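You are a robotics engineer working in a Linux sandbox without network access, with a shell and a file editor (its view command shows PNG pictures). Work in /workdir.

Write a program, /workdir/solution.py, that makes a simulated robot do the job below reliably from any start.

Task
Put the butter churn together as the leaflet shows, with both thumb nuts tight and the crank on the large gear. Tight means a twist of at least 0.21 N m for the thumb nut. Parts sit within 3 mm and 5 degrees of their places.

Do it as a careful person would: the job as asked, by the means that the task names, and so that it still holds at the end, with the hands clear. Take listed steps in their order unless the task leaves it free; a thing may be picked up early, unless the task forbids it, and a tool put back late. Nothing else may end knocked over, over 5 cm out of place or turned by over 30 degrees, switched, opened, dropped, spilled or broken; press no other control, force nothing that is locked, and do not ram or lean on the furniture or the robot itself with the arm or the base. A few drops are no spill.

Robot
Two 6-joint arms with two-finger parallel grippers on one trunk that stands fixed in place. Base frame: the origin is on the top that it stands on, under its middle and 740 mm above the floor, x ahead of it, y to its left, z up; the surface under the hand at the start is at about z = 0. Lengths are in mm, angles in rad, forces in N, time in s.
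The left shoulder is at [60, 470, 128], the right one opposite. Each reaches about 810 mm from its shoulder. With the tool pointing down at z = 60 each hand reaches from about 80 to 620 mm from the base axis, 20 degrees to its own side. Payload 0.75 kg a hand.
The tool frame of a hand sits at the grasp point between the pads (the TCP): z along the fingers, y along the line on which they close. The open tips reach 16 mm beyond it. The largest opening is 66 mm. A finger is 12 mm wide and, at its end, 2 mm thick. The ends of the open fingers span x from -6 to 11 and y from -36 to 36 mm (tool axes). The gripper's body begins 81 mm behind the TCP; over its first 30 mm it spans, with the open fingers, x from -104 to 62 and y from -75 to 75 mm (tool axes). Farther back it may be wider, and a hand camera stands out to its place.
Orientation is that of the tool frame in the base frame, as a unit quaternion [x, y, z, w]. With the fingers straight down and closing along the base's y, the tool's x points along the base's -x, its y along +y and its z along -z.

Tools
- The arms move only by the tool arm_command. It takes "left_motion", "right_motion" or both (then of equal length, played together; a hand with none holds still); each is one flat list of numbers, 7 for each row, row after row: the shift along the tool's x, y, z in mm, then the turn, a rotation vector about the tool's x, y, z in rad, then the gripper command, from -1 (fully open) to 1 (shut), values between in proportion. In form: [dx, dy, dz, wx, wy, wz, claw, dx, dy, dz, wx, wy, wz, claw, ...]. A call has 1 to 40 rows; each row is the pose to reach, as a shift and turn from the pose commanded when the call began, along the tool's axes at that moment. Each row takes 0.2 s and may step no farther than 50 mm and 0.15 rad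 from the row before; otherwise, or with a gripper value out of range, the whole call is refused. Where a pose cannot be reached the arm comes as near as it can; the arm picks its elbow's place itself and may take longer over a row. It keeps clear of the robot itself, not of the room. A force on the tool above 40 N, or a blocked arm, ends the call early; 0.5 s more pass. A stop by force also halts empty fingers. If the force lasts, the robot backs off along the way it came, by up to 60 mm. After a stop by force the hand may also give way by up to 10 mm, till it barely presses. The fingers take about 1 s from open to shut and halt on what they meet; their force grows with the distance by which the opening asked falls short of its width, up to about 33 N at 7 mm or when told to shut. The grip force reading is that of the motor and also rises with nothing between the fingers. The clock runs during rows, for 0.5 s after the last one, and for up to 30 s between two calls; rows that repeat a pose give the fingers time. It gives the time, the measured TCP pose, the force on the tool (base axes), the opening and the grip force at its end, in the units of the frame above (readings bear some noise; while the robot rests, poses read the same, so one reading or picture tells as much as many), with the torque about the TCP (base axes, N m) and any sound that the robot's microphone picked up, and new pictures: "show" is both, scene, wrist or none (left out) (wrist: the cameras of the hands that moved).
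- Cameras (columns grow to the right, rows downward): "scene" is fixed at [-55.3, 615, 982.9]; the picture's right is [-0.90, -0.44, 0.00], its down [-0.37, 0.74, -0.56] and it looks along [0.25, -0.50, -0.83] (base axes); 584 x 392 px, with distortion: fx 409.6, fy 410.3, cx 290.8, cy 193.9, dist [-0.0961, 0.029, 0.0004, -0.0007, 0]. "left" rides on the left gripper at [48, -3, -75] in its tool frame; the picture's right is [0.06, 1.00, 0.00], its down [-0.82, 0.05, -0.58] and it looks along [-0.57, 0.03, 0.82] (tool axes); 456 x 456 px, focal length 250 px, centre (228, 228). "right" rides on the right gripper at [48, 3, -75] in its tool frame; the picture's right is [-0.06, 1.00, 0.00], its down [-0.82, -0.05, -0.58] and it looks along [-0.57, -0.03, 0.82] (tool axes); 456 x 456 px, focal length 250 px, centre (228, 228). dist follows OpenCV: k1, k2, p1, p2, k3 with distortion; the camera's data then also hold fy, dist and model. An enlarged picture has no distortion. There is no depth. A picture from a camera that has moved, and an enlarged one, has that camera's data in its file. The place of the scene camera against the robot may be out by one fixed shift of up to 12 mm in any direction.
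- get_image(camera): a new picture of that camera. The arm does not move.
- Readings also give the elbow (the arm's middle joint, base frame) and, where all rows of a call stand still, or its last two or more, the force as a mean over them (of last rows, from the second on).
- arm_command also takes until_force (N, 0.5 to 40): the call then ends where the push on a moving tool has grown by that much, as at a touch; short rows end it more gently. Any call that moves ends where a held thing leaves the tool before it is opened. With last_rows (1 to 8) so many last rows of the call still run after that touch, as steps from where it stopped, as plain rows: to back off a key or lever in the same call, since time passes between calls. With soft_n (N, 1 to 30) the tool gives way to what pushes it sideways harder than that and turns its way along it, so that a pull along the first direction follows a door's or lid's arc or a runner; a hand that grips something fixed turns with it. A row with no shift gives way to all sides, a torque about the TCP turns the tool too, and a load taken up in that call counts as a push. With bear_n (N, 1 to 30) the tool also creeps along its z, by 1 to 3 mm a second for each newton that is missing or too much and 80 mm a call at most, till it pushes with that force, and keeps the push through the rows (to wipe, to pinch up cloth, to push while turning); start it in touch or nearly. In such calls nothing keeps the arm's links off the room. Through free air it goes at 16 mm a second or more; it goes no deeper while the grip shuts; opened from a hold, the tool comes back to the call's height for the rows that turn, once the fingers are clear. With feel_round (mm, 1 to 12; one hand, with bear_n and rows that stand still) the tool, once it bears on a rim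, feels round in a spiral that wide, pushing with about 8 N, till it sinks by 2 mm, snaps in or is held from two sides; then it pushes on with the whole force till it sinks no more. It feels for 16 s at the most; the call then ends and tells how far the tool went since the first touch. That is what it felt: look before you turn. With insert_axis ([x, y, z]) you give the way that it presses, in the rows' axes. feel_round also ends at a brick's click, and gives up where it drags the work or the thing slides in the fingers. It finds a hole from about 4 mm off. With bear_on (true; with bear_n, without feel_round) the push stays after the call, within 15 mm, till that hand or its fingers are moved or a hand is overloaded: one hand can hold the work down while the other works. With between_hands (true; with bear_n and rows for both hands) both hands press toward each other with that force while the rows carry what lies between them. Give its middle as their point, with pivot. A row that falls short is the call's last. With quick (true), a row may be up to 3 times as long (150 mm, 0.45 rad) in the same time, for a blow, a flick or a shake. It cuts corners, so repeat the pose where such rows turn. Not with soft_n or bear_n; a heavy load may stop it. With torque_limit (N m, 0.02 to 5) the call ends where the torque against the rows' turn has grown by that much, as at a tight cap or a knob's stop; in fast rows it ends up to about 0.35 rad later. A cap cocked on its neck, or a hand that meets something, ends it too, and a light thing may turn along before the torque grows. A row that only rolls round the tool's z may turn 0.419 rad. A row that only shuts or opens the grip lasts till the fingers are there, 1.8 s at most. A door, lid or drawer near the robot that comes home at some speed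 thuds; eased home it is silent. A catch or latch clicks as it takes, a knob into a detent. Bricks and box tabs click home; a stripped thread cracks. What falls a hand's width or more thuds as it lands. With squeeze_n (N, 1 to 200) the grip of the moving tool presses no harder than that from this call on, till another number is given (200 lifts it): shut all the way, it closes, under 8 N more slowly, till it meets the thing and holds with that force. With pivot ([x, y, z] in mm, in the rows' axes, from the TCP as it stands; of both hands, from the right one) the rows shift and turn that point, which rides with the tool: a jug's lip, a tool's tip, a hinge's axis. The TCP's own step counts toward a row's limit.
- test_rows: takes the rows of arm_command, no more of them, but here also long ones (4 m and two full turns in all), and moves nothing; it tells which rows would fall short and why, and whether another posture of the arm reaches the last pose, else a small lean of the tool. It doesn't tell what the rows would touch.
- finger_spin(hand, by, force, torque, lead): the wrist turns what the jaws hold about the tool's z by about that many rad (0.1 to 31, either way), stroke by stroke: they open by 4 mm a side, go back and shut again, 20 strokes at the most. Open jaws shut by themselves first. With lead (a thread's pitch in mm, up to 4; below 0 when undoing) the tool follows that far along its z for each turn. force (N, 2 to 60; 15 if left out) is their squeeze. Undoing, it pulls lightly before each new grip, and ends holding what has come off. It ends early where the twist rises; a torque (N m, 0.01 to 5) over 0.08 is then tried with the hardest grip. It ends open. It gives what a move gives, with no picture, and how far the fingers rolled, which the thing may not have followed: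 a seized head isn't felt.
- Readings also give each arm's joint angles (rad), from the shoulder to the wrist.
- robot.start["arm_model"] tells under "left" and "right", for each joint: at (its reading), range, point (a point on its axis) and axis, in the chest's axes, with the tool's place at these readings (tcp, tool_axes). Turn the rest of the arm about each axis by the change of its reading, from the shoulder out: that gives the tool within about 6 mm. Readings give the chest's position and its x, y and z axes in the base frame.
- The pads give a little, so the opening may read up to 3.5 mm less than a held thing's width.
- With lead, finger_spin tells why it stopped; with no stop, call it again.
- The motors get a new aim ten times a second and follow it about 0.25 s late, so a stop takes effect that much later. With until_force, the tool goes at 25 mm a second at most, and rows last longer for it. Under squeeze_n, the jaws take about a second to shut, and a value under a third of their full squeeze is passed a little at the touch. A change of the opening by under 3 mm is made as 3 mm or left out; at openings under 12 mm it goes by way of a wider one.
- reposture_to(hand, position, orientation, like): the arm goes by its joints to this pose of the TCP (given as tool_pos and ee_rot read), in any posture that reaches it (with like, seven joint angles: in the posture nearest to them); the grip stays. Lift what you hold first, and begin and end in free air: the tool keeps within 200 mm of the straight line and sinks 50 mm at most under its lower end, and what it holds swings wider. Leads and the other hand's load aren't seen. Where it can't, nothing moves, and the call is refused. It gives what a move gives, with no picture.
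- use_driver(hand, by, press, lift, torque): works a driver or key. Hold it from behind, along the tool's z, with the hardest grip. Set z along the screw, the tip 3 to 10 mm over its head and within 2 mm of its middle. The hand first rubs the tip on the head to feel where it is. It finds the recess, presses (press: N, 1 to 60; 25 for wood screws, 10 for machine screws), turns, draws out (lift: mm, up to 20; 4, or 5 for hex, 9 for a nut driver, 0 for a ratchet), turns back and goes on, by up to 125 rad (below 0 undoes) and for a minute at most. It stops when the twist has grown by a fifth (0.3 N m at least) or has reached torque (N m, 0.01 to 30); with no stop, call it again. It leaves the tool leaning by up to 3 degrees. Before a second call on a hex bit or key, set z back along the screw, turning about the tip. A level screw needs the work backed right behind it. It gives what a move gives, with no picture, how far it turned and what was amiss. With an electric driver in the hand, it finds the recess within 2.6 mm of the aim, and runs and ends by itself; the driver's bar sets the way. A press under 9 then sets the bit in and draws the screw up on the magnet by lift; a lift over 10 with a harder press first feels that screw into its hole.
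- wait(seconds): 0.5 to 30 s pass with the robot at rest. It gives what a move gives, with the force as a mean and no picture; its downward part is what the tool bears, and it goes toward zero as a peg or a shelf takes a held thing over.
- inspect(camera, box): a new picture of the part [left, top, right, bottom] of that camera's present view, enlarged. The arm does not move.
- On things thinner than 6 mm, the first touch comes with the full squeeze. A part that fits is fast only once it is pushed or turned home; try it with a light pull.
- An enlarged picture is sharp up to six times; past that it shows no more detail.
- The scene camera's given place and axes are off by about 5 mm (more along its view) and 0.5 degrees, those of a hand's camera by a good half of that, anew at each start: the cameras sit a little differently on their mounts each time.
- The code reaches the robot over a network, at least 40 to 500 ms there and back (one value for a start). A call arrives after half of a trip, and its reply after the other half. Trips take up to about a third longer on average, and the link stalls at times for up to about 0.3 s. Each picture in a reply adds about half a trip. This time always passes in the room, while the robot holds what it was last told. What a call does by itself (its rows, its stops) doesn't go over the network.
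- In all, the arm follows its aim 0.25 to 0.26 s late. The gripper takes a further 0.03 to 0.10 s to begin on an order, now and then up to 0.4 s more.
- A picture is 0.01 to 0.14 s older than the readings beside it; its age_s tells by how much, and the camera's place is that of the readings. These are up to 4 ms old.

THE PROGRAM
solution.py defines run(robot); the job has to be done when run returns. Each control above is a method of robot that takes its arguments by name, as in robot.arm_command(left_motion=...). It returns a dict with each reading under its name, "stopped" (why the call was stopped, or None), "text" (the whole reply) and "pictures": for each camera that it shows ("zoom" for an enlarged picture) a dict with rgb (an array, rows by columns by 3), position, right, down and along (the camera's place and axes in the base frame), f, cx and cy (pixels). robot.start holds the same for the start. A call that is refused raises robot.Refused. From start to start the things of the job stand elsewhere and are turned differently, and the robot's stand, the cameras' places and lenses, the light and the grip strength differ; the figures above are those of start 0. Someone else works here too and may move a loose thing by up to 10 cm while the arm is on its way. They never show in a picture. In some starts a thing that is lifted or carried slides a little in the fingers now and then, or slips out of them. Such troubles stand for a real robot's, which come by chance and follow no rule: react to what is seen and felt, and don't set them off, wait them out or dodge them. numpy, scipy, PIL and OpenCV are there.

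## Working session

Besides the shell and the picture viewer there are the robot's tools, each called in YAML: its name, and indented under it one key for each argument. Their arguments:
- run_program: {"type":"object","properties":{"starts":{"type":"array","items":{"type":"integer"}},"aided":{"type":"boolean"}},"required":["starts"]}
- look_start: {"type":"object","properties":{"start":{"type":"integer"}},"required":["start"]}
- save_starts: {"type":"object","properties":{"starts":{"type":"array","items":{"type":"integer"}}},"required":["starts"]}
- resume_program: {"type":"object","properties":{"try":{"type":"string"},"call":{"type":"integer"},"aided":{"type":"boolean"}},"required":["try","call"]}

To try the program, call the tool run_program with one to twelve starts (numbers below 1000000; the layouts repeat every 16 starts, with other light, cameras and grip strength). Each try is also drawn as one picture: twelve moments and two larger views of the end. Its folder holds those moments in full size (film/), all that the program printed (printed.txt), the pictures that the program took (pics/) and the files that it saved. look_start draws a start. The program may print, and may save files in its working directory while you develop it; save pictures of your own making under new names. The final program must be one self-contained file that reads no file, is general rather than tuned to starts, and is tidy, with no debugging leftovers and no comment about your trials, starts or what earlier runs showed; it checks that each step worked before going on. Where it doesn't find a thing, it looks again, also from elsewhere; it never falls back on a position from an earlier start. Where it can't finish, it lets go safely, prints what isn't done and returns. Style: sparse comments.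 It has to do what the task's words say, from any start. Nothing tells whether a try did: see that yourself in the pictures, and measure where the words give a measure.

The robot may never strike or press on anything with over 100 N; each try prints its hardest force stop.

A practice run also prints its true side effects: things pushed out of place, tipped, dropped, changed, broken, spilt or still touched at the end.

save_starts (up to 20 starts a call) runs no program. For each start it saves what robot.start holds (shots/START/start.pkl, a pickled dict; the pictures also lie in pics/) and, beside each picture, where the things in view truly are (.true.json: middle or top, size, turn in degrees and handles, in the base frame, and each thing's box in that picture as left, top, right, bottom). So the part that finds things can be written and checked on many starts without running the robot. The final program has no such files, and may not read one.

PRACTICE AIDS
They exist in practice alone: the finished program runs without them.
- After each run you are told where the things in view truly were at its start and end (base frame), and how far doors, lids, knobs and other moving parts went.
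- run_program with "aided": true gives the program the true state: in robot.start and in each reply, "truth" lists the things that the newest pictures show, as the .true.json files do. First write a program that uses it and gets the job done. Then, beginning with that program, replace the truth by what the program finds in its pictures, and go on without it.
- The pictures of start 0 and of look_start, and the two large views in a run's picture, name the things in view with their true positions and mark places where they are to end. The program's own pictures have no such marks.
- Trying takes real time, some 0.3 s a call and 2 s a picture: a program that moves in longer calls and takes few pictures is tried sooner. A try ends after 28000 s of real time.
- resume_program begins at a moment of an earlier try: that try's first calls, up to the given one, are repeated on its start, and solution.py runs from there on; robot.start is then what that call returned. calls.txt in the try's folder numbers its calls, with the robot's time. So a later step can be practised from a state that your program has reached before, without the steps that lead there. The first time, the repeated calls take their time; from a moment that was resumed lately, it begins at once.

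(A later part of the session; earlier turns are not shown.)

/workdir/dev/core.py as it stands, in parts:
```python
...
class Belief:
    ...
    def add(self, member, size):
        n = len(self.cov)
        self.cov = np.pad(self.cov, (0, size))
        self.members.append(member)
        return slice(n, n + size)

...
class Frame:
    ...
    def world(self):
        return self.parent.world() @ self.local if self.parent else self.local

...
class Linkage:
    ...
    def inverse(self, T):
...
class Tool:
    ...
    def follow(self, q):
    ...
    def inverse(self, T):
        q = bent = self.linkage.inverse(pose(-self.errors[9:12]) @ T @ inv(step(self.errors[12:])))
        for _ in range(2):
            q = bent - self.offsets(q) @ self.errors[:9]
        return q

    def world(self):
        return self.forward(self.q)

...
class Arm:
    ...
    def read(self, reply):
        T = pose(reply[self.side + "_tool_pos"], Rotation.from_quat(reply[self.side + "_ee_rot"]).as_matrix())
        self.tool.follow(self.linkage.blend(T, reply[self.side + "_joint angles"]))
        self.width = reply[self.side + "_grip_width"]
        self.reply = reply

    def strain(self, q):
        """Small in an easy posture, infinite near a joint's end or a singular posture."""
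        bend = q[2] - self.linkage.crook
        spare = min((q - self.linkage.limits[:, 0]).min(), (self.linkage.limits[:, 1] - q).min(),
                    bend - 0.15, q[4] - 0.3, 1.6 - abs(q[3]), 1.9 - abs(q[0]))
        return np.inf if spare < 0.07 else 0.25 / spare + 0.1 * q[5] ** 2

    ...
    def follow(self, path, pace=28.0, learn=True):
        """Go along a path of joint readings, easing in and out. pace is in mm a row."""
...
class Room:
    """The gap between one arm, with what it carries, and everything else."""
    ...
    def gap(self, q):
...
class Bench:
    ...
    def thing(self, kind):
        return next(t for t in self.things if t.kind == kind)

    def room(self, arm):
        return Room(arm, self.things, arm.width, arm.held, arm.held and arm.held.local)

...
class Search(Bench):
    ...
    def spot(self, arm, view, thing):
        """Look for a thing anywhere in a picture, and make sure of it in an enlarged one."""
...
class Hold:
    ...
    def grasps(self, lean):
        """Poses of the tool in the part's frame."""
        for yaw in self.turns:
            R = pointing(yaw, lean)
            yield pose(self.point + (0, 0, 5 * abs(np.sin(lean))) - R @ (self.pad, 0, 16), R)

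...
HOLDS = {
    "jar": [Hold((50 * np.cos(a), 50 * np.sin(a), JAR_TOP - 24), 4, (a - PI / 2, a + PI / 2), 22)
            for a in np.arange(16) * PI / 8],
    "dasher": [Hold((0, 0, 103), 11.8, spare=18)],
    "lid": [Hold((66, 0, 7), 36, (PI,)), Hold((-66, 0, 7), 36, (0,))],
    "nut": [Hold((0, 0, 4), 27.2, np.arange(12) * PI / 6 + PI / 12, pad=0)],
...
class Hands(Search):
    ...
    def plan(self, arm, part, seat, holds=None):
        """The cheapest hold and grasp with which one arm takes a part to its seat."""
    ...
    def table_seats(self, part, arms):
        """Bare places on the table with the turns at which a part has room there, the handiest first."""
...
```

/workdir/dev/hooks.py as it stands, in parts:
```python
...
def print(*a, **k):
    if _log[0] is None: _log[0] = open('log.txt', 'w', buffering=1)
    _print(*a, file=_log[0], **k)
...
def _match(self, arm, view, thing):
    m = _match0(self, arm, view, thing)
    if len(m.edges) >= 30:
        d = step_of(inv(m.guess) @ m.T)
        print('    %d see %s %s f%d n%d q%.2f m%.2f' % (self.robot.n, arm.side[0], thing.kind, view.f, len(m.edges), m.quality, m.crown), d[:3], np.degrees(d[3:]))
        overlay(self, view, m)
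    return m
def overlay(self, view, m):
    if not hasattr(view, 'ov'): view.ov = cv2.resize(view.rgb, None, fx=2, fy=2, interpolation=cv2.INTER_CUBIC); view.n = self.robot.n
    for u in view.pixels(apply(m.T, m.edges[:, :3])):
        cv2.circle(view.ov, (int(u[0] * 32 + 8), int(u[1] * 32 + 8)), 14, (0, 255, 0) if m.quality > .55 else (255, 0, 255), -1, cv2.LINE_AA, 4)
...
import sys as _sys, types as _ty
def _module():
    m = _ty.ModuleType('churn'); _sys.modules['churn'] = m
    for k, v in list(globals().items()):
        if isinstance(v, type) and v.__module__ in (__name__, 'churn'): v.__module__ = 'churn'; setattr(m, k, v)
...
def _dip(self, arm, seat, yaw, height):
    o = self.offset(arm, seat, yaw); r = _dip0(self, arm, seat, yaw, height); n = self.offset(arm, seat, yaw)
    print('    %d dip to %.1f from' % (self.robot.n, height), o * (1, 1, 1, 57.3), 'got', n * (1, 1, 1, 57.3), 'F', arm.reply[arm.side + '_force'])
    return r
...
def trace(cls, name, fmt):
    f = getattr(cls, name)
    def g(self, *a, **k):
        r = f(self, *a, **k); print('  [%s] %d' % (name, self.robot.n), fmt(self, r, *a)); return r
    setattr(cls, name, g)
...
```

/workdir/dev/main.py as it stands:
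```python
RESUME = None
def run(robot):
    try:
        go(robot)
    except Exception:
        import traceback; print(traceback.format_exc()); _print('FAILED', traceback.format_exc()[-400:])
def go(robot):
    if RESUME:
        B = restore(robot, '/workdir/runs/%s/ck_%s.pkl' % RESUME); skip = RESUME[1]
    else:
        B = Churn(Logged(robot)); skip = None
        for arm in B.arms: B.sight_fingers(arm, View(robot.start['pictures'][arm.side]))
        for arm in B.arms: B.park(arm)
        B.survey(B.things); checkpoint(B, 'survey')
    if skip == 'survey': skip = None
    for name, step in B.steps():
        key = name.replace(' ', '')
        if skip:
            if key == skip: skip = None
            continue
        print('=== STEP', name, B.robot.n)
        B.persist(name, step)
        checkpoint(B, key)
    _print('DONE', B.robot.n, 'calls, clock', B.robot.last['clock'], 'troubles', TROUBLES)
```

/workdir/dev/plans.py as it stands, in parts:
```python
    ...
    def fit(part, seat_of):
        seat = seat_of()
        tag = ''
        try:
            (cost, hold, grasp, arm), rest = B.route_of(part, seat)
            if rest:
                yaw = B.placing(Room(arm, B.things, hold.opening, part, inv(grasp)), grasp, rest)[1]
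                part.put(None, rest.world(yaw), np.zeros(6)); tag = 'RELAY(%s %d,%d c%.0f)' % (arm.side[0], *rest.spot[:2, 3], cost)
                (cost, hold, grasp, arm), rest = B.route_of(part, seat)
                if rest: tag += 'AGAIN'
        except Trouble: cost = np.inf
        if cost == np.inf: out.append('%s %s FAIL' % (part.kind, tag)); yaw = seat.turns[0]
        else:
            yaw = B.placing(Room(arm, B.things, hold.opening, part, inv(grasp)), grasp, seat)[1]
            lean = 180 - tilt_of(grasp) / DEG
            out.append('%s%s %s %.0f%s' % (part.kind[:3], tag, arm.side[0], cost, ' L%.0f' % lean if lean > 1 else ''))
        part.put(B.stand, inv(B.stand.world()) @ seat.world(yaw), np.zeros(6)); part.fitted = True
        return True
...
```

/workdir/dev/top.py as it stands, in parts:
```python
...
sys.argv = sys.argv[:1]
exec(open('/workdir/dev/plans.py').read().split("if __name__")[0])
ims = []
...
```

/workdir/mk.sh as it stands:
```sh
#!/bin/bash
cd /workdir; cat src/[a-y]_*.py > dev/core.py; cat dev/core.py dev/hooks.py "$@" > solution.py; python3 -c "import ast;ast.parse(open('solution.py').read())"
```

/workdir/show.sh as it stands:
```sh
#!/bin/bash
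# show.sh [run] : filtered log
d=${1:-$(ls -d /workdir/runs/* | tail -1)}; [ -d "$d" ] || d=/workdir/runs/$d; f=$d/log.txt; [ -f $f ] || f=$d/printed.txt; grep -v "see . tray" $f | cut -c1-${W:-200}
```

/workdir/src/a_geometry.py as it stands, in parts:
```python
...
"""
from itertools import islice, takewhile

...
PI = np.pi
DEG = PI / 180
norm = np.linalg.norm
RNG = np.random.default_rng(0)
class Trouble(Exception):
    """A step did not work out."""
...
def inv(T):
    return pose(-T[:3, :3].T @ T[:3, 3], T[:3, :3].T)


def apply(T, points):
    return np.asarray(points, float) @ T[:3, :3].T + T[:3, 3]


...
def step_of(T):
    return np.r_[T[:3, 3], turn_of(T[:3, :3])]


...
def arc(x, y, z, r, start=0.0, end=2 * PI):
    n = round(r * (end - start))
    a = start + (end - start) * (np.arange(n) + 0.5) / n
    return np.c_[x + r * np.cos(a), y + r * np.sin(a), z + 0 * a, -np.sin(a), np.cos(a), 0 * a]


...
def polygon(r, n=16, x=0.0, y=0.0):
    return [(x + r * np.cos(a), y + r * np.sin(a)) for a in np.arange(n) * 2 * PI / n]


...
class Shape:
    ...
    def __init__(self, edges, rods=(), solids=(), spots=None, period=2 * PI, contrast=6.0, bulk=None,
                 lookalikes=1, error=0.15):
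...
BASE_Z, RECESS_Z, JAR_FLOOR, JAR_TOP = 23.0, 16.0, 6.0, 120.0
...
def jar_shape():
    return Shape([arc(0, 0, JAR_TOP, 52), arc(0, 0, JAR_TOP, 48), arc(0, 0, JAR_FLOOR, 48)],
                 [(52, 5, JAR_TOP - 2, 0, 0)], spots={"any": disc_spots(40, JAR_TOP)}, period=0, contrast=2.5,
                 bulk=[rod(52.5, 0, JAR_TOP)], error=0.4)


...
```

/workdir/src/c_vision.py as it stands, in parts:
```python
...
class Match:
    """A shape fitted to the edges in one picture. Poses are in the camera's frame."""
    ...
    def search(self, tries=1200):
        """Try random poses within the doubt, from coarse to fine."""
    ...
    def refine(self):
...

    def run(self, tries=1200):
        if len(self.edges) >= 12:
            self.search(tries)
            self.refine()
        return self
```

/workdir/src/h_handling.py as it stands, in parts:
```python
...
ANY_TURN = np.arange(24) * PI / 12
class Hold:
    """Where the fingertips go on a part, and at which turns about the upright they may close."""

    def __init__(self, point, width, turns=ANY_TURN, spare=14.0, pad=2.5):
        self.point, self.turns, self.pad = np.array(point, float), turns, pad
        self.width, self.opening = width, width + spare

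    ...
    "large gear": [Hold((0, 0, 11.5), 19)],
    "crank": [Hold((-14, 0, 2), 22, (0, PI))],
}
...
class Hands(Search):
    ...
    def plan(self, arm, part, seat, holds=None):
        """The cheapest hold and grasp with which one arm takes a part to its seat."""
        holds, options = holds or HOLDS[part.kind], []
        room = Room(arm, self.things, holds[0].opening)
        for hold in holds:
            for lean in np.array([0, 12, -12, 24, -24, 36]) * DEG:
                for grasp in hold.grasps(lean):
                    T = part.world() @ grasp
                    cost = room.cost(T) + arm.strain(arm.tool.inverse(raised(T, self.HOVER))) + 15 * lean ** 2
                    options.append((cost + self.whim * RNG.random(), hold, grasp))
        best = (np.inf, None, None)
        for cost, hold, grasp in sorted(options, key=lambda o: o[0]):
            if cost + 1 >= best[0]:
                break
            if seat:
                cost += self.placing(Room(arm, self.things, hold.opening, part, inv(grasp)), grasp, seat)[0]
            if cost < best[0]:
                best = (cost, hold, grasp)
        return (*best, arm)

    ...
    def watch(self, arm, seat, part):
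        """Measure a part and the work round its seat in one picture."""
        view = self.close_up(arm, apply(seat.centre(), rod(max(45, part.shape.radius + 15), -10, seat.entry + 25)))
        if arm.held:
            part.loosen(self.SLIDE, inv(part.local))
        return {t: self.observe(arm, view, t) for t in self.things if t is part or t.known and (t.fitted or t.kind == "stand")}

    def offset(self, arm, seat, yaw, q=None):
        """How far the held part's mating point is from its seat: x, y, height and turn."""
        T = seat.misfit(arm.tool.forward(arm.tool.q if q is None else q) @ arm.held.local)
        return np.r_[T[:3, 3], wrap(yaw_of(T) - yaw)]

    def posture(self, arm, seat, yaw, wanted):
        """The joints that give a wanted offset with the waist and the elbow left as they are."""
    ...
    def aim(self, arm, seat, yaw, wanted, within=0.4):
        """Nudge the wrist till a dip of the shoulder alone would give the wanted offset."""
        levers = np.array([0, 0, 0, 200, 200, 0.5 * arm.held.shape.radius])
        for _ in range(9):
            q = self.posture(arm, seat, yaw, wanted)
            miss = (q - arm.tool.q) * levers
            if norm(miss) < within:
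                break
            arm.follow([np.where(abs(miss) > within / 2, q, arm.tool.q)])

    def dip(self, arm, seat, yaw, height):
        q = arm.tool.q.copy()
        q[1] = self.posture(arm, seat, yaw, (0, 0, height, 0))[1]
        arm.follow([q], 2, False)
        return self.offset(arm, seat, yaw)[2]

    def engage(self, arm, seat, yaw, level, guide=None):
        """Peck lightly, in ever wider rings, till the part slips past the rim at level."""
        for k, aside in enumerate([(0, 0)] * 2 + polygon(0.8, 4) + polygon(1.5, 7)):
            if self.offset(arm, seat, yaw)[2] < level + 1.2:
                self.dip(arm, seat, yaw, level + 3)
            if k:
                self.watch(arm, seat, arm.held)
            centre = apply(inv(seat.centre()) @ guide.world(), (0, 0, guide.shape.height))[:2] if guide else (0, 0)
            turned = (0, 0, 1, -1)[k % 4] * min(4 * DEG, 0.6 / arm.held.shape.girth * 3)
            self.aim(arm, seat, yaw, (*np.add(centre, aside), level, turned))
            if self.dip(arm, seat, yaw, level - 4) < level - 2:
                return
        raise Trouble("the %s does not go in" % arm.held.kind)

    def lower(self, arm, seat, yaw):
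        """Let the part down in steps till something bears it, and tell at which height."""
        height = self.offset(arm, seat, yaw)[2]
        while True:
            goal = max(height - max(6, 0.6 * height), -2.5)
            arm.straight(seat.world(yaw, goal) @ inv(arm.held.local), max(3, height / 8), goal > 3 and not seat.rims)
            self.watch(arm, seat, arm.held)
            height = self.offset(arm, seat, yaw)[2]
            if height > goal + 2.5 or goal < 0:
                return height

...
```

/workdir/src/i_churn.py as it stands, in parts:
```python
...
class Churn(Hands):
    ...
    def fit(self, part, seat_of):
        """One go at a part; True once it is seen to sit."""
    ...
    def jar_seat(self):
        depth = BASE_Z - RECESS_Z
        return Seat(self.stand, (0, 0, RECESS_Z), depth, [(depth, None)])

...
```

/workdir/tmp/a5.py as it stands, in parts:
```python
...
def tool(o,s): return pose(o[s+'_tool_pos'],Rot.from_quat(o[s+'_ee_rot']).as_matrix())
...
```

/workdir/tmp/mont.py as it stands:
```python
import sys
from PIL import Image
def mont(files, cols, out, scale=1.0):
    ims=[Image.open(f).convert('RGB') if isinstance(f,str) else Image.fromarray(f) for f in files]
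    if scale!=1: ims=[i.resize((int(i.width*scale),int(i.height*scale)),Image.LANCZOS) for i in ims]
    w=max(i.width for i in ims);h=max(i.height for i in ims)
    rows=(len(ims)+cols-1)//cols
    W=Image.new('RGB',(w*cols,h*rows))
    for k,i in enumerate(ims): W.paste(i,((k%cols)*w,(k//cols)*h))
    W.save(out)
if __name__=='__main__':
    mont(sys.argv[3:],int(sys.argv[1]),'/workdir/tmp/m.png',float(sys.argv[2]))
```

```bash
cd /workdir/runs/023_start0 && ls ov006* ov007* ov059* ov06[0-9][0-9]* | tr '\n' ' '; python3 ../../tmp/mont.py 2 0.75 ov0070.jpg ov0076.jpg ov0595.jpg ov0610.jpg; cd ../..; ./show.sh 023_start0 | awk '$1>=60 && $1<=90 || $1>=585 && $1<=616' | grep " see " | cut -c1-120
```

```text
ov0061.jpg ov0066.jpg ov0067.jpg ov0070.jpg ov0076.jpg ov0590.jpg ov0591.jpg ov0598.jpg ov0610.jpg ov0615.jpg ov0620.jpg ov0626.jpg ov0631.jpg ov0638.jpg ov0645.jpg ov0649.jpg ov0661.jpg ov0663.jpg ov0667.jpg     61 see l jar f251 n398 q0.90 m0.63 [-0.01  1.58 -0.52] [ 0.68 -0.18 -3.73]
    66 see l jar f251 n399 q0.91 m0.69 [-0.04  0.43 -0.34] [ 0.24  0.03 -0.79]
    67 see l stand f250 n398 q0.88 m0.64 [2.31 0.94 0.19] [-0.25 -0.1   0.02]
    67 see l jar f250 n399 q0.88 m0.66 [-0.01  0.03  0.01] [ 0.02 -0.    1.06]
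    70 see l stand f405 n388 q0.91 m0.77 [-0.41  0.08 -0.08] [-0.06 -0.04 -0.05]
    70 see l jar f405 n468 q0.94 m0.68 [ 0.02  0.08 -0.01] [ 0.05 -0.01 -0.03]
    76 see l stand f410 n386 q0.88 m0.78 [ 0.34 -0.39 -0.19] [-0.13 -0.05  0.02]
    76 see l jar f410 n468 q0.92 m0.68 [-0.03  0.12  0.04] [ 0.07 -0.   -4.44]
    84 see l stand f408 n413 q0.91 m0.78 [ 0.05  0.02 -0.04] [-0.07 -0.07 -0.  ]
    84 see l jar f408 n469 q0.93 m0.66 [ 0.07 -0.01 -0.13] [0.01 0.   2.18]
    89 see l stand f410 n407 q0.89 m0.73 [-0.09 -0.12 -0.06] [-0.07 -0.03 -0.03]
    89 see l jar f410 n471 q0.93 m0.69 [-0.02  0.01 -0.09] [ 0.01  0.02 -2.76]
    585 see r crank f381 n195 q0.76 m0.47 [-0.47 -0.   -0.51] [-0.14  0.41 -0.09]
    590 see r crank f386 n193 q0.76 m0.60 [0.27 0.16 0.25] [ 0.16 -0.52  0.1 ]
    591 see r lid f250 n135 q0.98 m0.00 [-0.05  0.07 -0.01] [ 0.   -0.03 -0.01]
    591 see r small gear f250 n193 q0.85 m0.68 [-0.14 -0.23 -0.22] [ 0.08 -0.15 -0.  ]
    591 see r large gear f250 n83 q0.92 m0.00 [ 0.16 -0.28 -0.31] [-0.25  0.13  0.02]
    591 see r crank f250 n186 q0.76 m0.56 [ 0.01 -0.01  0.07] [0.06 0.05 0.08]
    598 see r stand f325 n40 q0.93 m0.00 [ 0.2  -0.04  0.03] [-0.   -0.03 -0.01]
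    598 see r lid f325 n76 q0.96 m0.00 [-0.06  0.1   0.34] [-0.06 -0.09  0.12]
    598 see r small gear f325 n245 q0.81 m0.73 [ 0.02 -0.3  -0.26] [ 0.13 -0.04 -0.15]
    598 see r large gear f325 n120 q0.88 m0.00 [ 0.05 -0.02 -0.07] [-0.01  0.06 -0.02]
    598 see r crank f325 n191 q0.75 m0.54 [0.01 0.03 0.04] [0.06 0.05 0.11]
    610 see r stand f319 n37 q0.89 m0.00 [ 0.09  0.12 -0.  ] [ 0.02 -0.02 -0.  ]
    610 see r lid f319 n77 q0.97 m0.00 [-0.15  0.02  0.41] [-0.04 -0.1   0.04]
    610 see r small gear f319 n253 q0.87 m0.73 [-0.06 -0.27 -0.18] [ 0.19 -0.05 -0.1 ]
    610 see r large gear f319 n131 q0.68 m0.00 [-0.04  0.19  0.39] [ 0.21 -0.07 -0.22]
    610 see r crank f319 n190 q0.78 m0.54 [0.05 0.03 0.12] [ 0.05 -0.01  0.11]
    615 see r stand f320 n37 q0.89 m0.00 [-0.13 -0.05  0.  ] [-0.01  0.03 -0.  ]
    615 see r lid f320 n82 q0.96 m0.00 [-0.14  0.11 -0.06] [-0.04 -0.05  0.03]
    615 see r small gear f320 n251 q0.77 m0.71 [ 0.02 -0.22 -0.14] [ 0.09 -0.15 -0.05]
    615 see r large gear f320 n126 q0.75 m0.00 [ 0.2   0.22 -0.1 ] [ 0.11  0.03 -0.15]
    615 see r crank f320 n191 q0.77 m0.58 [-0.06  0.   -0.01] [-0.01  0.09  0.06]Traceback (most recent call last):
  File "/workdir/runs/023_start0/../../tmp/mont.py", line 12, in <module>
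    mont(sys.argv[3:],int(sys.argv[1]),'/workdir/tmp/m.png',float(sys.argv[2]))
    ~~~~^^^^^^^^^^^^^^^^^^^^^^^^^^^^^^^^^^^^^^^^^^^^^^^^^^^^^^^^^^^^^^^^^^^^^^^
  File "/workdir/runs/023_start0/../../tmp/mont.py", line 4, in mont
    ims=[Image.open(f).convert('RGB') if isinstance(f,str) else Image.fromarray(f) for f in files]
         ~~~~~~~~~~^^^
    fp = builtins.open(filename, "rb")
FileNotFoundError: [Errno 2] No such file or directory: 'ov0595.jpg'
```

```bash
cd /workdir/runs/023_start0 && python3 ../../tmp/mont.py 2 0.75 ov0070.jpg ov0076.jpg ov0591.jpg ov0610.jpg
```

```text
(no output)
```

View /workdir/tmp/m.png

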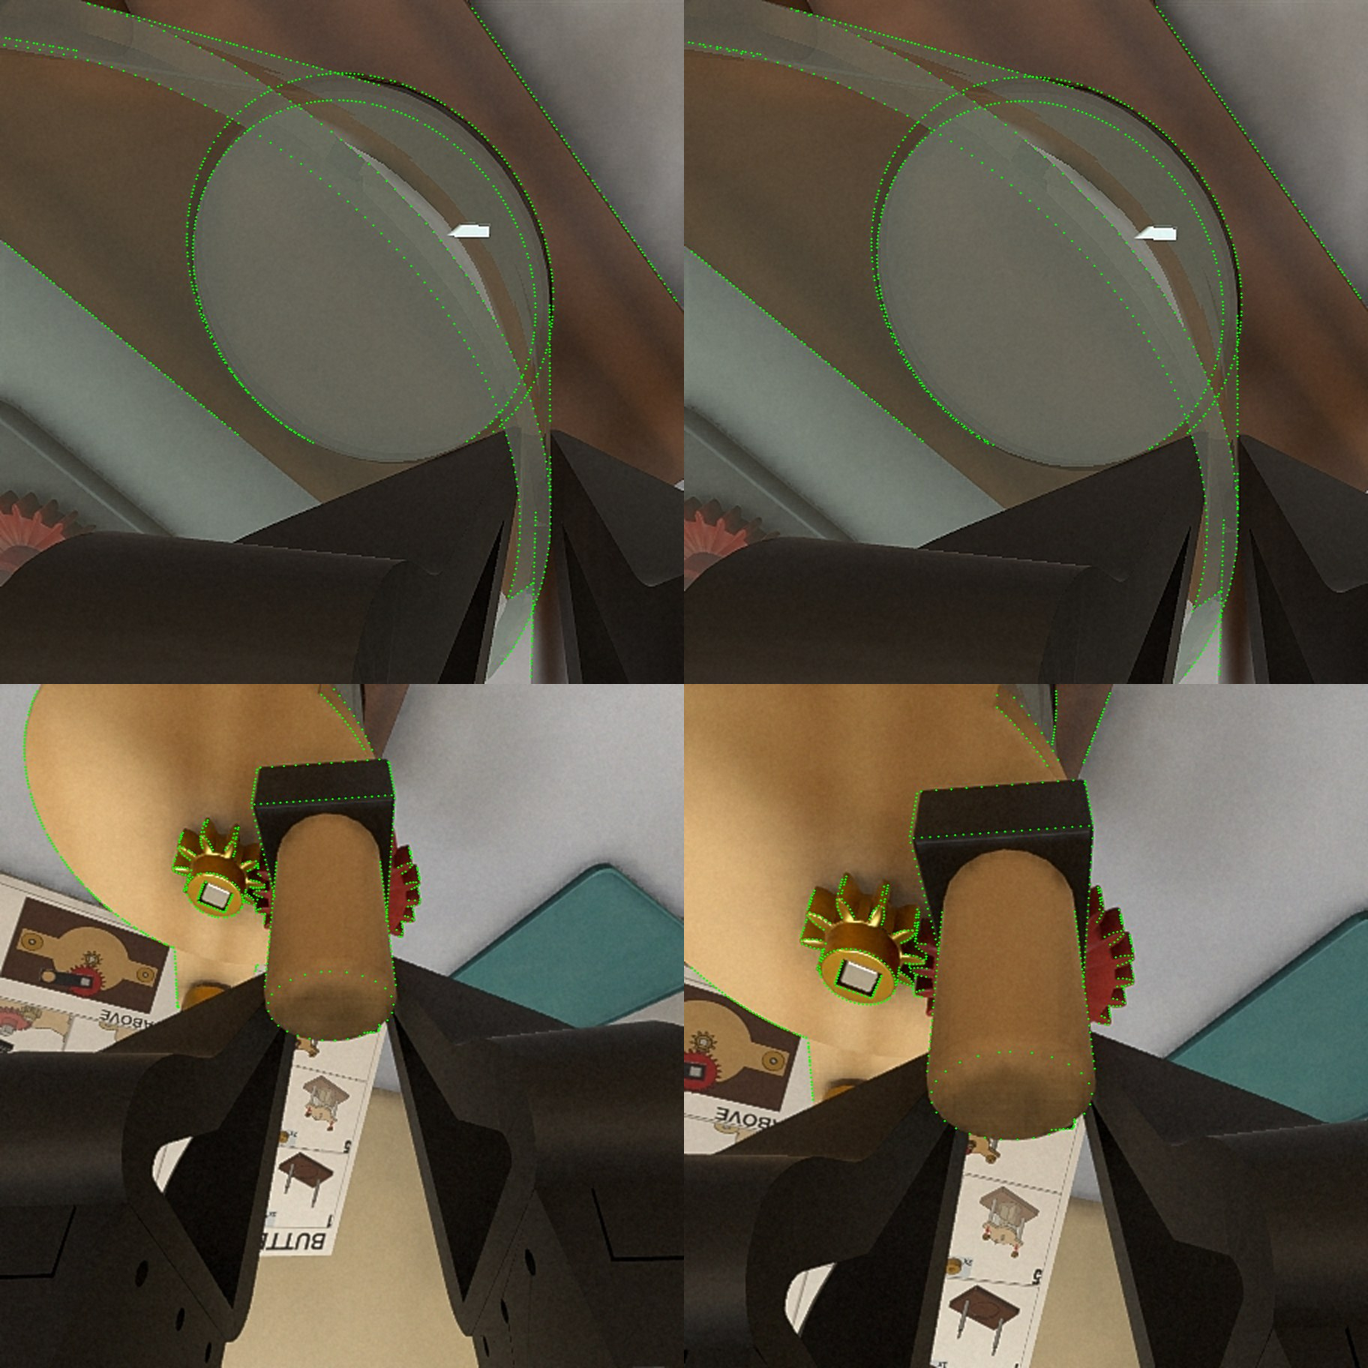

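```bash
cd /workdir && ./show.sh 023_start0 | awk '$1>=181 && $1<=215' | grep " see " | cut -c1-120; cat > tmp/d7.py <<'EOF'
import sys
sys.argv = ['x', '7']
src = open('/workdir/dev/plans.py').read()
src = src.replace("        tag = ''\n", """        tag = ''
        if part.kind == 'crank':
            print([B.plan(a, part, None)[0] for a in B.arms], part.world()[:3, 3])
            for rest in islice(B.table_seats(part, B.arms), 6):
                p = B.plan(B.arms[1], part, rest); print(rest.spot[:2, 3], len(rest.turns), p[0])
            for yaw in seat.turns:
                for g in list(HOLDS['crank'][0].grasps(0)):
                    arm = B.arms[0]; room = Room(arm, B.things, 36, part, inv(g)); q = arm.tool.inverse(seat.world(yaw, seat.entry + 12) @ g); print(yaw, arm.strain(q), room.gap(q))
""")
exec(src)
EOF
python3 tmp/d7.py
```

```text
    183 see r lid f251 n274 q0.95 m0.00 [ 0.18 -0.29 -0.04] [-0.08 -0.07 -0.24]
    187 see r lid f251 n291 q0.72 m0.00 [-2.66 -0.77  2.69] [-1.08  1.35  0.3 ]
    188 see r stand f250 n161 q0.97 m0.00 [-0.35 -0.77 -2.35] [-0.23 -0.17  0.18]
    188 see r lid f250 n290 q0.67 m0.00 [-0.1  -0.11  0.14] [-0.33  0.09 -0.02]
    188 see r small gear f250 n104 q0.94 m0.60 [-0.3   0.28  0.39] [-0.12  0.03  0.11]
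    188 see r large gear f250 n222 q0.92 m0.41 [-0.07 -0.5  -0.74] [-0.08  0.39  0.  ]
    194 see r stand f251 n218 q0.96 m0.00 [ 0.16  0.2  -0.59] [-0.07 -0.15 -0.04]
    194 see r lid f251 n293 q0.65 m0.00 [ 0.34  0.2  -0.7 ] [ 0.16 -0.43 -0.11]
    199 see r stand f251 n217 q0.95 m0.00 [ 0.16 -0.   -0.52] [-0.06 -0.1  -0.02]
    199 see r lid f251 n275 q0.95 m0.00 [ 2.59  0.56 -2.24] [ 0.74 -0.8  -0.23]
    207 see r stand f251 n212 q0.94 m0.51 [ 0.28 -0.2  -0.23] [-0.09 -0.16 -0.05]
    207 see r lid f251 n221 q0.99 m0.00 [ 0.18  0.13 -0.31] [ 0.08 -0.01  0.06]
    207 see r dasher f251 n33 q0.88 m0.43 [ 0.02 -0.   -0.18] [-0.07  0.11 -0.01]
    209 see r stand f251 n222 q0.95 m0.58 [-0.04  0.13 -0.22] [-0.03 -0.07 -0.03]
    209 see r lid f251 n224 q0.99 m0.00 [-0.    0.03 -0.03] [ 0.04  0.02 -0.  ]
    209 see r dasher f251 n47 q0.79 m0.41 [-0.06  0.01  0.09] [ 0.11 -0.09  0.01]
    211 see r stand f251 n228 q0.92 m0.58 [ 0.15 -0.13 -0.16] [-0.02 -0.03 -0.07]
    211 see r lid f251 n215 q0.97 m0.00 [ 0.03 -0.02 -0.04] [ 0.05  0.01 -0.01]
    211 see r dasher f251 n57 q0.89 m0.41 [0.04 0.   0.08] [ 0.02  0.03 -0.03]
    215 see r stand f251 n257 q0.91 m0.65 [ 0.07 -0.08 -0.08] [-0.02 -0.06  0.  ]
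    215 see r lid f251 n283 q0.98 m0.68 [-0.15 -0.1  -0.59] [-0.27 -0.02  0.03]
    215 see r dasher f251 n42 q0.74 m0.40 [-0.01 -0.    0.03] [ 0.01 -0.03 -0.01]
[inf, inf] [ 218. -200.    4.]
[230.   0.] 24 inf
[200.   0.] 24 inf
[170.   0.] 24 inf
[260.   0.] 24 inf
[140.   0.] 24 inf
[230. -30.] 24 inf
0.0 3.815508823677897 11.600000000000023
0.0 0.4268489190173674 11.599999999999937
1.5707963267948966 0.7241124730843933 11.599999999999909
1.5707963267948966 0.6364385429939299 11.599999999999966
3.141592653589793 0.46083927060350105 11.600000000000051
3.141592653589793 4.15273465957439 11.599999999999966
4.71238898038469 0.6279911470016072 11.599999999999994
4.71238898038469 0.7470120926883423 11.599999999999994
7 stand 293,128 ['nut'] jar l 2| das l 2| lidRELAY(r 260,-30 c3) l 4| [l 69]| nutRELAY(r 170,0 c3) l 3| [l 156]| nut l 3| smaRELAY(r 170,0 c4) l 4| lar r 6 L24| crank  FAIL t11
```

```bash
cd /workdir && cat > tmp/ed.py <<'EOF'
def sub(path, old, new):
    path = '/workdir/' + path
    s = open(path).read()
    assert s.count(old) == 1, (path, old, s.count(old))
    open(path, 'w').write(s.replace(old, new))
def between(path, a, b, new):
    path = '/workdir/' + path
    s = open(path).read()
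    i = s.index(a); j = s.index(b, i) if b else len(s)
    open(path, 'w').write(s[:i] + new + s[j:])
EOF
python3 - <<'EOF'
exec(open('/workdir/tmp/ed.py').read())
between('src/c_vision.py', '    def run(self, tries=1200):', None, '''    def merit(self):
        moved = step_of(inv(self.guess) @ self.T)
        return self.quality - 0.003 * moved @ np.linalg.solve(self.cov, moved)

    def run(self, tries=1200):
        """The best of a fit from the guess and of up to three from a search."""
        fits = [self]
        for k in range(4 if len(self.edges) >= 12 else 0):
            fits.append(copy(self))
            if k:
                fits[-1].search(tries)
            fits[-1].refine()
            if k and not 0.4 < max(fit.quality for fit in fits) < 0.85:
                break
        return max(fits, key=Match.merit)
''')
sub('src/a_geometry.py', 'from itertools', 'from copy import copy\nfrom itertools')
sub('src/a_geometry.py', 'arc(0, 0, JAR_FLOOR, 48)]', 'arc(0, 0, 0.3, 51)]')
sub('src/h_handling.py', '''    def __init__(self, point, width, turns=ANY_TURN, spare=14.0, pad=2.5):
        self.point, self.turns, self.pad = np.array(point, float), turns, pad
''', '''    def __init__(self, point, width, turns=ANY_TURN, spare=14.0, pad=2.5, cost=0.0):
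        self.point, self.turns, self.pad, self.cost = np.array(point, float), turns, pad, cost
''')
sub('src/h_handling.py', '''    "crank": [Hold((-14, 0, 2), 22, (0, PI))],''', '''    "crank": [Hold((-12, 0, 2), 22, (0,)), Hold((25.6, 0, 18), 18, np.arange(2, 23) * PI / 12, 18, cost=1.5)],''')
sub('src/h_handling.py', 'options.append((cost + self.whim * RNG.random(), hold, grasp))', 'options.append((cost + hold.cost + self.whim * RNG.random(), hold, grasp))')
sub('src/h_handling.py', '''        levers = np.array([0, 0, 0, 200, 200, 0.5 * arm.held.shape.radius])
''', '''        levers = np.array([0, 0, 0, 200, 200, np.hypot(0.5 * arm.held.shape.radius, norm((arm.held.local @ seat.mate)[:2, 3]))])
''')
between('src/h_handling.py', '    def engage(', '    def lower(', '''    def scrub(self, arm, seat, yaw, height, radius):
        """Rub the part round a small circle while the shoulder bears down toward height."""
        now, shoulder = self.offset(arm, seat, yaw), self.posture(arm, seat, yaw, (0, 0, height, 0))[1]
        path = np.array([self.posture(arm, seat, yaw, now + (*aside, 0, 0)) for aside in polygon(radius, 10) + [(radius, 0), (0, 0)]])
        path[:, 1] = shoulder
        arm.follow(path, 0.9, False)
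        return self.offset(arm, seat, yaw)[2]

    def engage(self, arm, seat, yaw, level, guide=None):
        """Peck and rub lightly, ever farther round, till the part slips past the rim at level."""
        for k, aside in enumerate([(0, 0)] * 2 + polygon(1.3, 3) + polygon(-2.2, 5)):
            if self.offset(arm, seat, yaw)[2] < level + 1.2:
                self.dip(arm, seat, yaw, level + 3.5)
            if k:
                self.watch(arm, seat, arm.held)
            centre = apply(inv(seat.centre()) @ guide.world(), (0, 0, guide.shape.height))[:2] if guide else (0, 0)
            turned = (0, 0, 1, -1)[k % 4] * 4 * DEG * (arm.held.shape.radius < 50)
            self.aim(arm, seat, yaw, (*np.add(centre, aside), level, turned))
            height = self.dip(arm, seat, yaw, level - 5)
            if height < level - 2.5 or self.scrub(arm, seat, yaw, level - 5, 1.5 if k == 1 else 1) < level - 2.5:
                return
        raise Trouble("the %s does not go in" % arm.held.kind)

''')
sub('src/i_churn.py', "[(depth, None)]", "[(depth - 0.3, None)]")
sub('dev/hooks.py', '''        overlay(self, view, m)
    return m
def overlay''', '''        overlay(self, view, m)
        DUMP.append((thing.kind, m.T, m.quality, view.f, int(view.rgb.sum()), self.robot.n, arm.side, thing.parent is arm.tool, thing.fitted, m.edges))
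    return m
DUMP = []
def overlay''')
sub('dev/hooks.py', '''    _module()
    _pk.dump((obj,''', '''    _module(); _pk.dump(DUMP, open('matches.pkl', 'wb'))
    _pk.dump((obj,''')
s = open('dev/hooks.py').read()
s = s.replace("'F', arm.reply[arm.side + '_force'])", ")")
s += "trace(Hands, 'scrub', lambda s, r, arm, seat, yaw, h, rad: 'r %.1f %s' % (rad, s.offset(arm, seat, yaw) * (1, 1, 1, 57.3)))\n"
open('dev/hooks.py', 'w').write(s)
EOF
./mk.sh dev/main.py; (python3 dev/plans.py 0 1 2 3 4 5 6 7 > tmp/p1.txt 2>&1 &  python3 dev/plans.py 8 9 10 11 12 13 14 15 > tmp/p2.txt 2>&1; wait); cat tmp/p1.txt tmp/p2.txt | sed 's/\[\].*| cra/ cra/'
```

```text
0 stand 296,36  cra r 6 L12 t3
1 stand 262,250  cra l 6 L12 t5
2 stand 313,7  cra r 5 t3
3 stand 299,58  cra r 6 L12 t3
4 stand 335,-64  cra r 4 t7
5 stand 311,-128  cra r 6 L12 t7
6 stand 283,36  cra r 5 L12 t3
7 stand 293,128 ['nut'] jar l 2| das l 2| lidRELAY(r 260,-30 c3) l 4| [l 69]| nutRELAY(r 170,0 c3) l 3| [l 156]| nut l 3| smaRELAY(r 170,0 c4) l 4| lar r 6 L24| cra r 7 L24 t12
8 stand 393,-43  cra r 5 L12 t8
9 stand 358,29  cra r 5 L12 t3
10 stand 416,-23  cra r 6 L12 t8
11 stand 415,-13  cra r 8 L24 t8
12 stand 330,22 ['nut'] jar l 2| das l 3 L12| lid r 8 L24| [r -7]| drag 3| nut r 3 L12| [l 98]| nut l 3| sma r 5 L12| lar r 6 L24| cra r 6 L12 t3
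13 stand 296,-18  cra r 4 t2
14 stand 340,73  cra r 6 L12 t3
15 stand 318,-58  cra r 4 t3
```

run_program:
  starts: [1,2,3,4]

```text
start 1: the program ran to its end; ended at 1144 s after 644 calls; force stops 0; side effects: none; picture: runs/024_start1/film.png
truly, at the start (base frame, mm): churn stand middle [262.0, 250.0, 82.0], turned 104.0 degrees; churn jar middle [347.0, 545.0, 64.0], turned 178.0 degrees; churn dasher middle [221.0, 639.0, 77.0], turned -75.0 degrees; churn lid middle [382.0, -124.0, 22.0], turned -91.0 degrees; small gear middle [290.0, -108.0, 14.0], turned -91.0 degrees; large gear middle [274.0, -30.0, 22.0], turned 89.0 degrees; churn crank middle [124.0, -154.0, 22.0], turned 165.0 degrees; thumb nut middle [247.0, 501.0, 12.0], turned -59.0 degrees; thumb nut middle [294.0, -188.0, 12.0], turned 89.0 degrees; napkin middle [276.0, -384.0, 18.0], its own corners [[254.0, -385.0, 1.0], [208.0, -457.0, 1.0], [303.0, -386.0, 1.0], [311.0, -260.0, 3.0]], 23% lying open; churn leaflet middle [563.0, 230.0, 133.0], turned -90.0 degrees; grey prep tray middle [320.0, -123.0, 6.0], turned -91.0 degrees; teal prep tray middle [290.0, 595.0, 6.0], turned -75.0 degrees
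truly, at the end (base frame, mm): churn stand middle [260.0, 252.0, 82.0], turned 103.0 degrees; churn jar middle [261.0, 252.0, 76.0], turned 110.0 degrees; churn dasher middle [261.0, 252.0, 95.0], turned -168.0 degrees; churn lid middle [260.0, 252.0, 148.0], turned -77.0 degrees; small gear middle [261.0, 252.0, 158.0], turned -78.0 degrees; large gear middle [300.0, 262.0, 166.0], turned 112.0 degrees; churn crank middle [309.0, 237.0, 191.0], turned -68.0 degrees; thumb nut middle [241.0, 335.0, 155.0], turned -126.0 degrees; thumb nut middle [280.0, 169.0, 155.0], turned 114.0 degrees; napkin middle [276.0, -384.0, 18.0], its own corners [[254.0, -385.0, 1.0], [208.0, -457.0, 1.0], [303.0, -386.0, 1.0], [311.0, -260.0, 3.0]], 23% lying open; teal prep tray middle [290.0, 595.0, 6.0], turned -75.0 degrees
DONE 644 calls, clock 1144.0 troubles ['the left arm has no clear way', 'the left arm has no clear way']

start 2: the program ran to its end; ended at 1060 s after 693 calls; force stops 0; side effects: none; picture: runs/024_start2/film.png
truly, at the start (base frame, mm): churn stand middle [319.0, 0.0, 82.0], turned 30.0 degrees; churn jar middle [382.0, 262.0, 64.0], turned -106.0 degrees; churn dasher middle [296.0, 413.0, 77.0], turned 55.0 degrees; churn lid middle [430.0, -290.0, 22.0], turned -90.0 degrees; small gear middle [338.0, -275.0, 14.0], turned -90.0 degrees; large gear middle [283.0, -201.0, 22.0], turned -26.0 degrees; churn crank middle [164.0, -254.0, 22.0], turned 84.0 degrees; thumb nut middle [470.0, 382.0, 12.0], turned 5.0 degrees; thumb nut middle [335.0, -397.0, 12.0], turned 103.0 degrees; grey prep tray middle [368.0, -290.0, 6.0], turned -90.0 degrees; teal prep tray middle [344.0, 330.0, 6.0], turned -106.0 degrees
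truly, at the end (base frame, mm): churn stand middle [318.0, 10.0, 82.0], turned 35.0 degrees; churn jar middle [318.0, 9.0, 76.0], turned -148.0 degrees; churn dasher middle [318.0, 9.0, 95.0], turned 20.0 degrees; churn lid middle [318.0, 9.0, 148.0], turned -145.0 degrees; small gear middle [319.0, 10.0, 158.0], turned -70.0 degrees; large gear middle [342.0, -24.0, 166.0], turned -24.0 degrees; churn crank middle [331.0, -48.0, 191.0], turned -114.0 degrees; thumb nut middle [388.0, 58.0, 155.0], turned -57.0 degrees; thumb nut middle [248.0, -39.0, 155.0], turned 167.0 degrees; napkin middle [326.0, -584.0, 18.0], its own corners [[304.0, -585.0, 1.0], [259.0, -657.0, 1.0], [353.0, -586.0, 1.0], [361.0, -460.0, 3.0]], 23% lying open; teal prep tray middle [344.0, 330.0, 6.0], turned -106.0 degrees; grey prep tray middle [375.0, -300.0, 6.0], turned -90.0 degrees
DONE 693 calls, clock 1059.6 troubles ['the fingers missed the small gear', 'the fingers missed the small gear', 'the fingers missed the small gear', 'the fingers missed the small gear', 'the fingers missed the small gear', 'the fingers missed the small gear', 'the large gear is not where it was', 'the right arm was stopped: stopped in row 9 (right hand): th']

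start 3: the program ran to its end; ended at 1154 s after 631 calls; force stops 0; side effects: none; picture: runs/024_start3/film.png
truly, at the start (base frame, mm): churn stand middle [299.0, 58.0, 82.0], turned 95.0 degrees; churn jar middle [305.0, 278.0, 64.0], turned -149.0 degrees; churn dasher middle [236.0, 405.0, 77.0], turned -86.0 degrees; churn lid middle [380.0, -290.0, 22.0], turned -90.0 degrees; small gear middle [288.0, -300.0, 14.0], turned -13.0 degrees; large gear middle [248.0, -215.0, 22.0], turned -90.0 degrees; churn crank middle [134.0, -249.0, 22.0], turned 136.0 degrees; thumb nut middle [379.0, 412.0, 12.0], turned -132.0 degrees; thumb nut middle [293.0, -355.0, 12.0], turned 90.0 degrees; churn leaflet middle [559.0, 22.0, 133.0], turned -90.0 degrees; grey prep tray middle [318.0, -290.0, 6.0], turned -90.0 degrees; teal prep tray middle [295.0, 348.0, 6.0], turned -86.0 degrees; napkin middle [276.0, -584.0, 18.0], its own corners [[254.0, -585.0, 1.0], [209.0, -657.0, 1.0], [303.0, -586.0, 1.0], [311.0, -460.0, 3.0]], 23% lying open
truly, at the end (base frame, mm): churn stand middle [296.0, 57.0, 82.0], turned 95.0 degrees; churn jar middle [296.0, 56.0, 76.0], turned -144.0 degrees; churn dasher middle [296.0, 58.0, 95.0], turned -115.0 degrees; churn lid middle [296.0, 58.0, 148.0], turned -84.0 degrees; small gear middle [296.0, 59.0, 158.0], turned 64.0 degrees; large gear middle [288.0, -179.0, 27.0], turned -102.0 degrees; churn crank middle [134.0, -249.0, 22.0], turned 136.0 degrees; thumb nut middle [288.0, 142.0, 155.0], turned 152.0 degrees; thumb nut middle [304.0, -27.0, 155.0], turned 108.0 degrees; grey prep tray middle [318.0, -290.0, 6.0], turned -90.0 degrees; churn leaflet middle [559.0, 22.0, 133.0], turned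 -90.0 degrees; teal prep tray middle [295.0, 348.0, 6.0], turned -86.0 degrees; napkin middle [276.0, -584.0, 18.0], its own corners [[254.0, -585.0, 1.0], [209.0, -657.0, 1.0], [303.0, -586.0, 1.0], [311.0, -460.0, 3.0]], 23% lying open
FAILED Traceback (most recent call last):
  File "solution.py", line 1900, in run
    go(robot)
    ~~^^^^^^^
  File "solution.py", line 1918, in go
    B.persist(name, step)
    ~~~~~~~~~^^^^^^^^^^^^
  File "solution.py", line 1606, in persist
    raise Trouble(name)
churn.Trouble: large gear

start 4: the program ran to its end; ended at 1127 s after 598 calls; force stops 0; side effects: none; picture: runs/024_start4/film.png
truly, at the start (base frame, mm): churn stand middle [348.0, -51.0, 82.0], turned 172.0 degrees; churn jar middle [389.0, 273.0, 64.0], turned -77.0 degrees; churn dasher middle [302.0, 406.0, 77.0], turned -164.0 degrees; churn lid middle [428.0, -329.0, 22.0], turned -92.0 degrees; small gear middle [336.0, -310.0, 14.0], turned -92.0 degrees; large gear middle [299.0, -249.0, 22.0], turned -92.0 degrees; churn crank middle [152.0, -343.0, 22.0], turned 56.0 degrees; thumb nut middle [404.0, 409.0, 12.0], turned 8.0 degrees; thumb nut middle [329.0, -371.0, 12.0], turned -169.0 degrees; teal prep tray middle [371.0, 342.0, 6.0], turned -85.0 degrees; grey prep tray middle [366.0, -327.0, 6.0], turned -92.0 degrees; napkin middle [326.0, -634.0, 18.0], its own corners [[304.0, -635.0, 1.0], [258.0, -707.0, 1.0], [353.0, -636.0, 1.0], [361.0, -510.0, 3.0]], 23% lying open
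truly, at the end (base frame, mm): churn stand middle [345.0, -69.0, 82.0], turned 166.0 degrees; churn jar middle [347.0, -68.0, 76.0], turned -101.0 degrees; churn dasher middle [346.0, -68.0, 95.0], turned 89.0 degrees; churn lid middle [346.0, -68.0, 148.0], turned 166.0 degrees; small gear middle [346.0, -68.0, 158.0], turned -91.0 degrees; large gear middle [336.0, -107.0, 166.0], turned -102.0 degrees; churn crank middle [362.0, -113.0, 191.0], turned -12.0 degrees; thumb nut middle [263.0, -48.0, 155.0], turned -75.0 degrees; thumb nut middle [428.0, -89.0, 155.0], turned -115.0 degrees; napkin middle [326.0, -634.0, 18.0], its own corners [[304.0, -635.0, 1.0], [258.0, -707.0, 1.0], [353.0, -636.0, 1.0], [361.0, -510.0, 3.0]], 23% lying open; teal prep tray middle [371.0, 342.0, 6.0], turned -85.0 degrees; grey prep tray middle [366.0, -327.0, 6.0], turned -92.0 degrees
DONE 598 calls, clock 1126.3 troubles []
```

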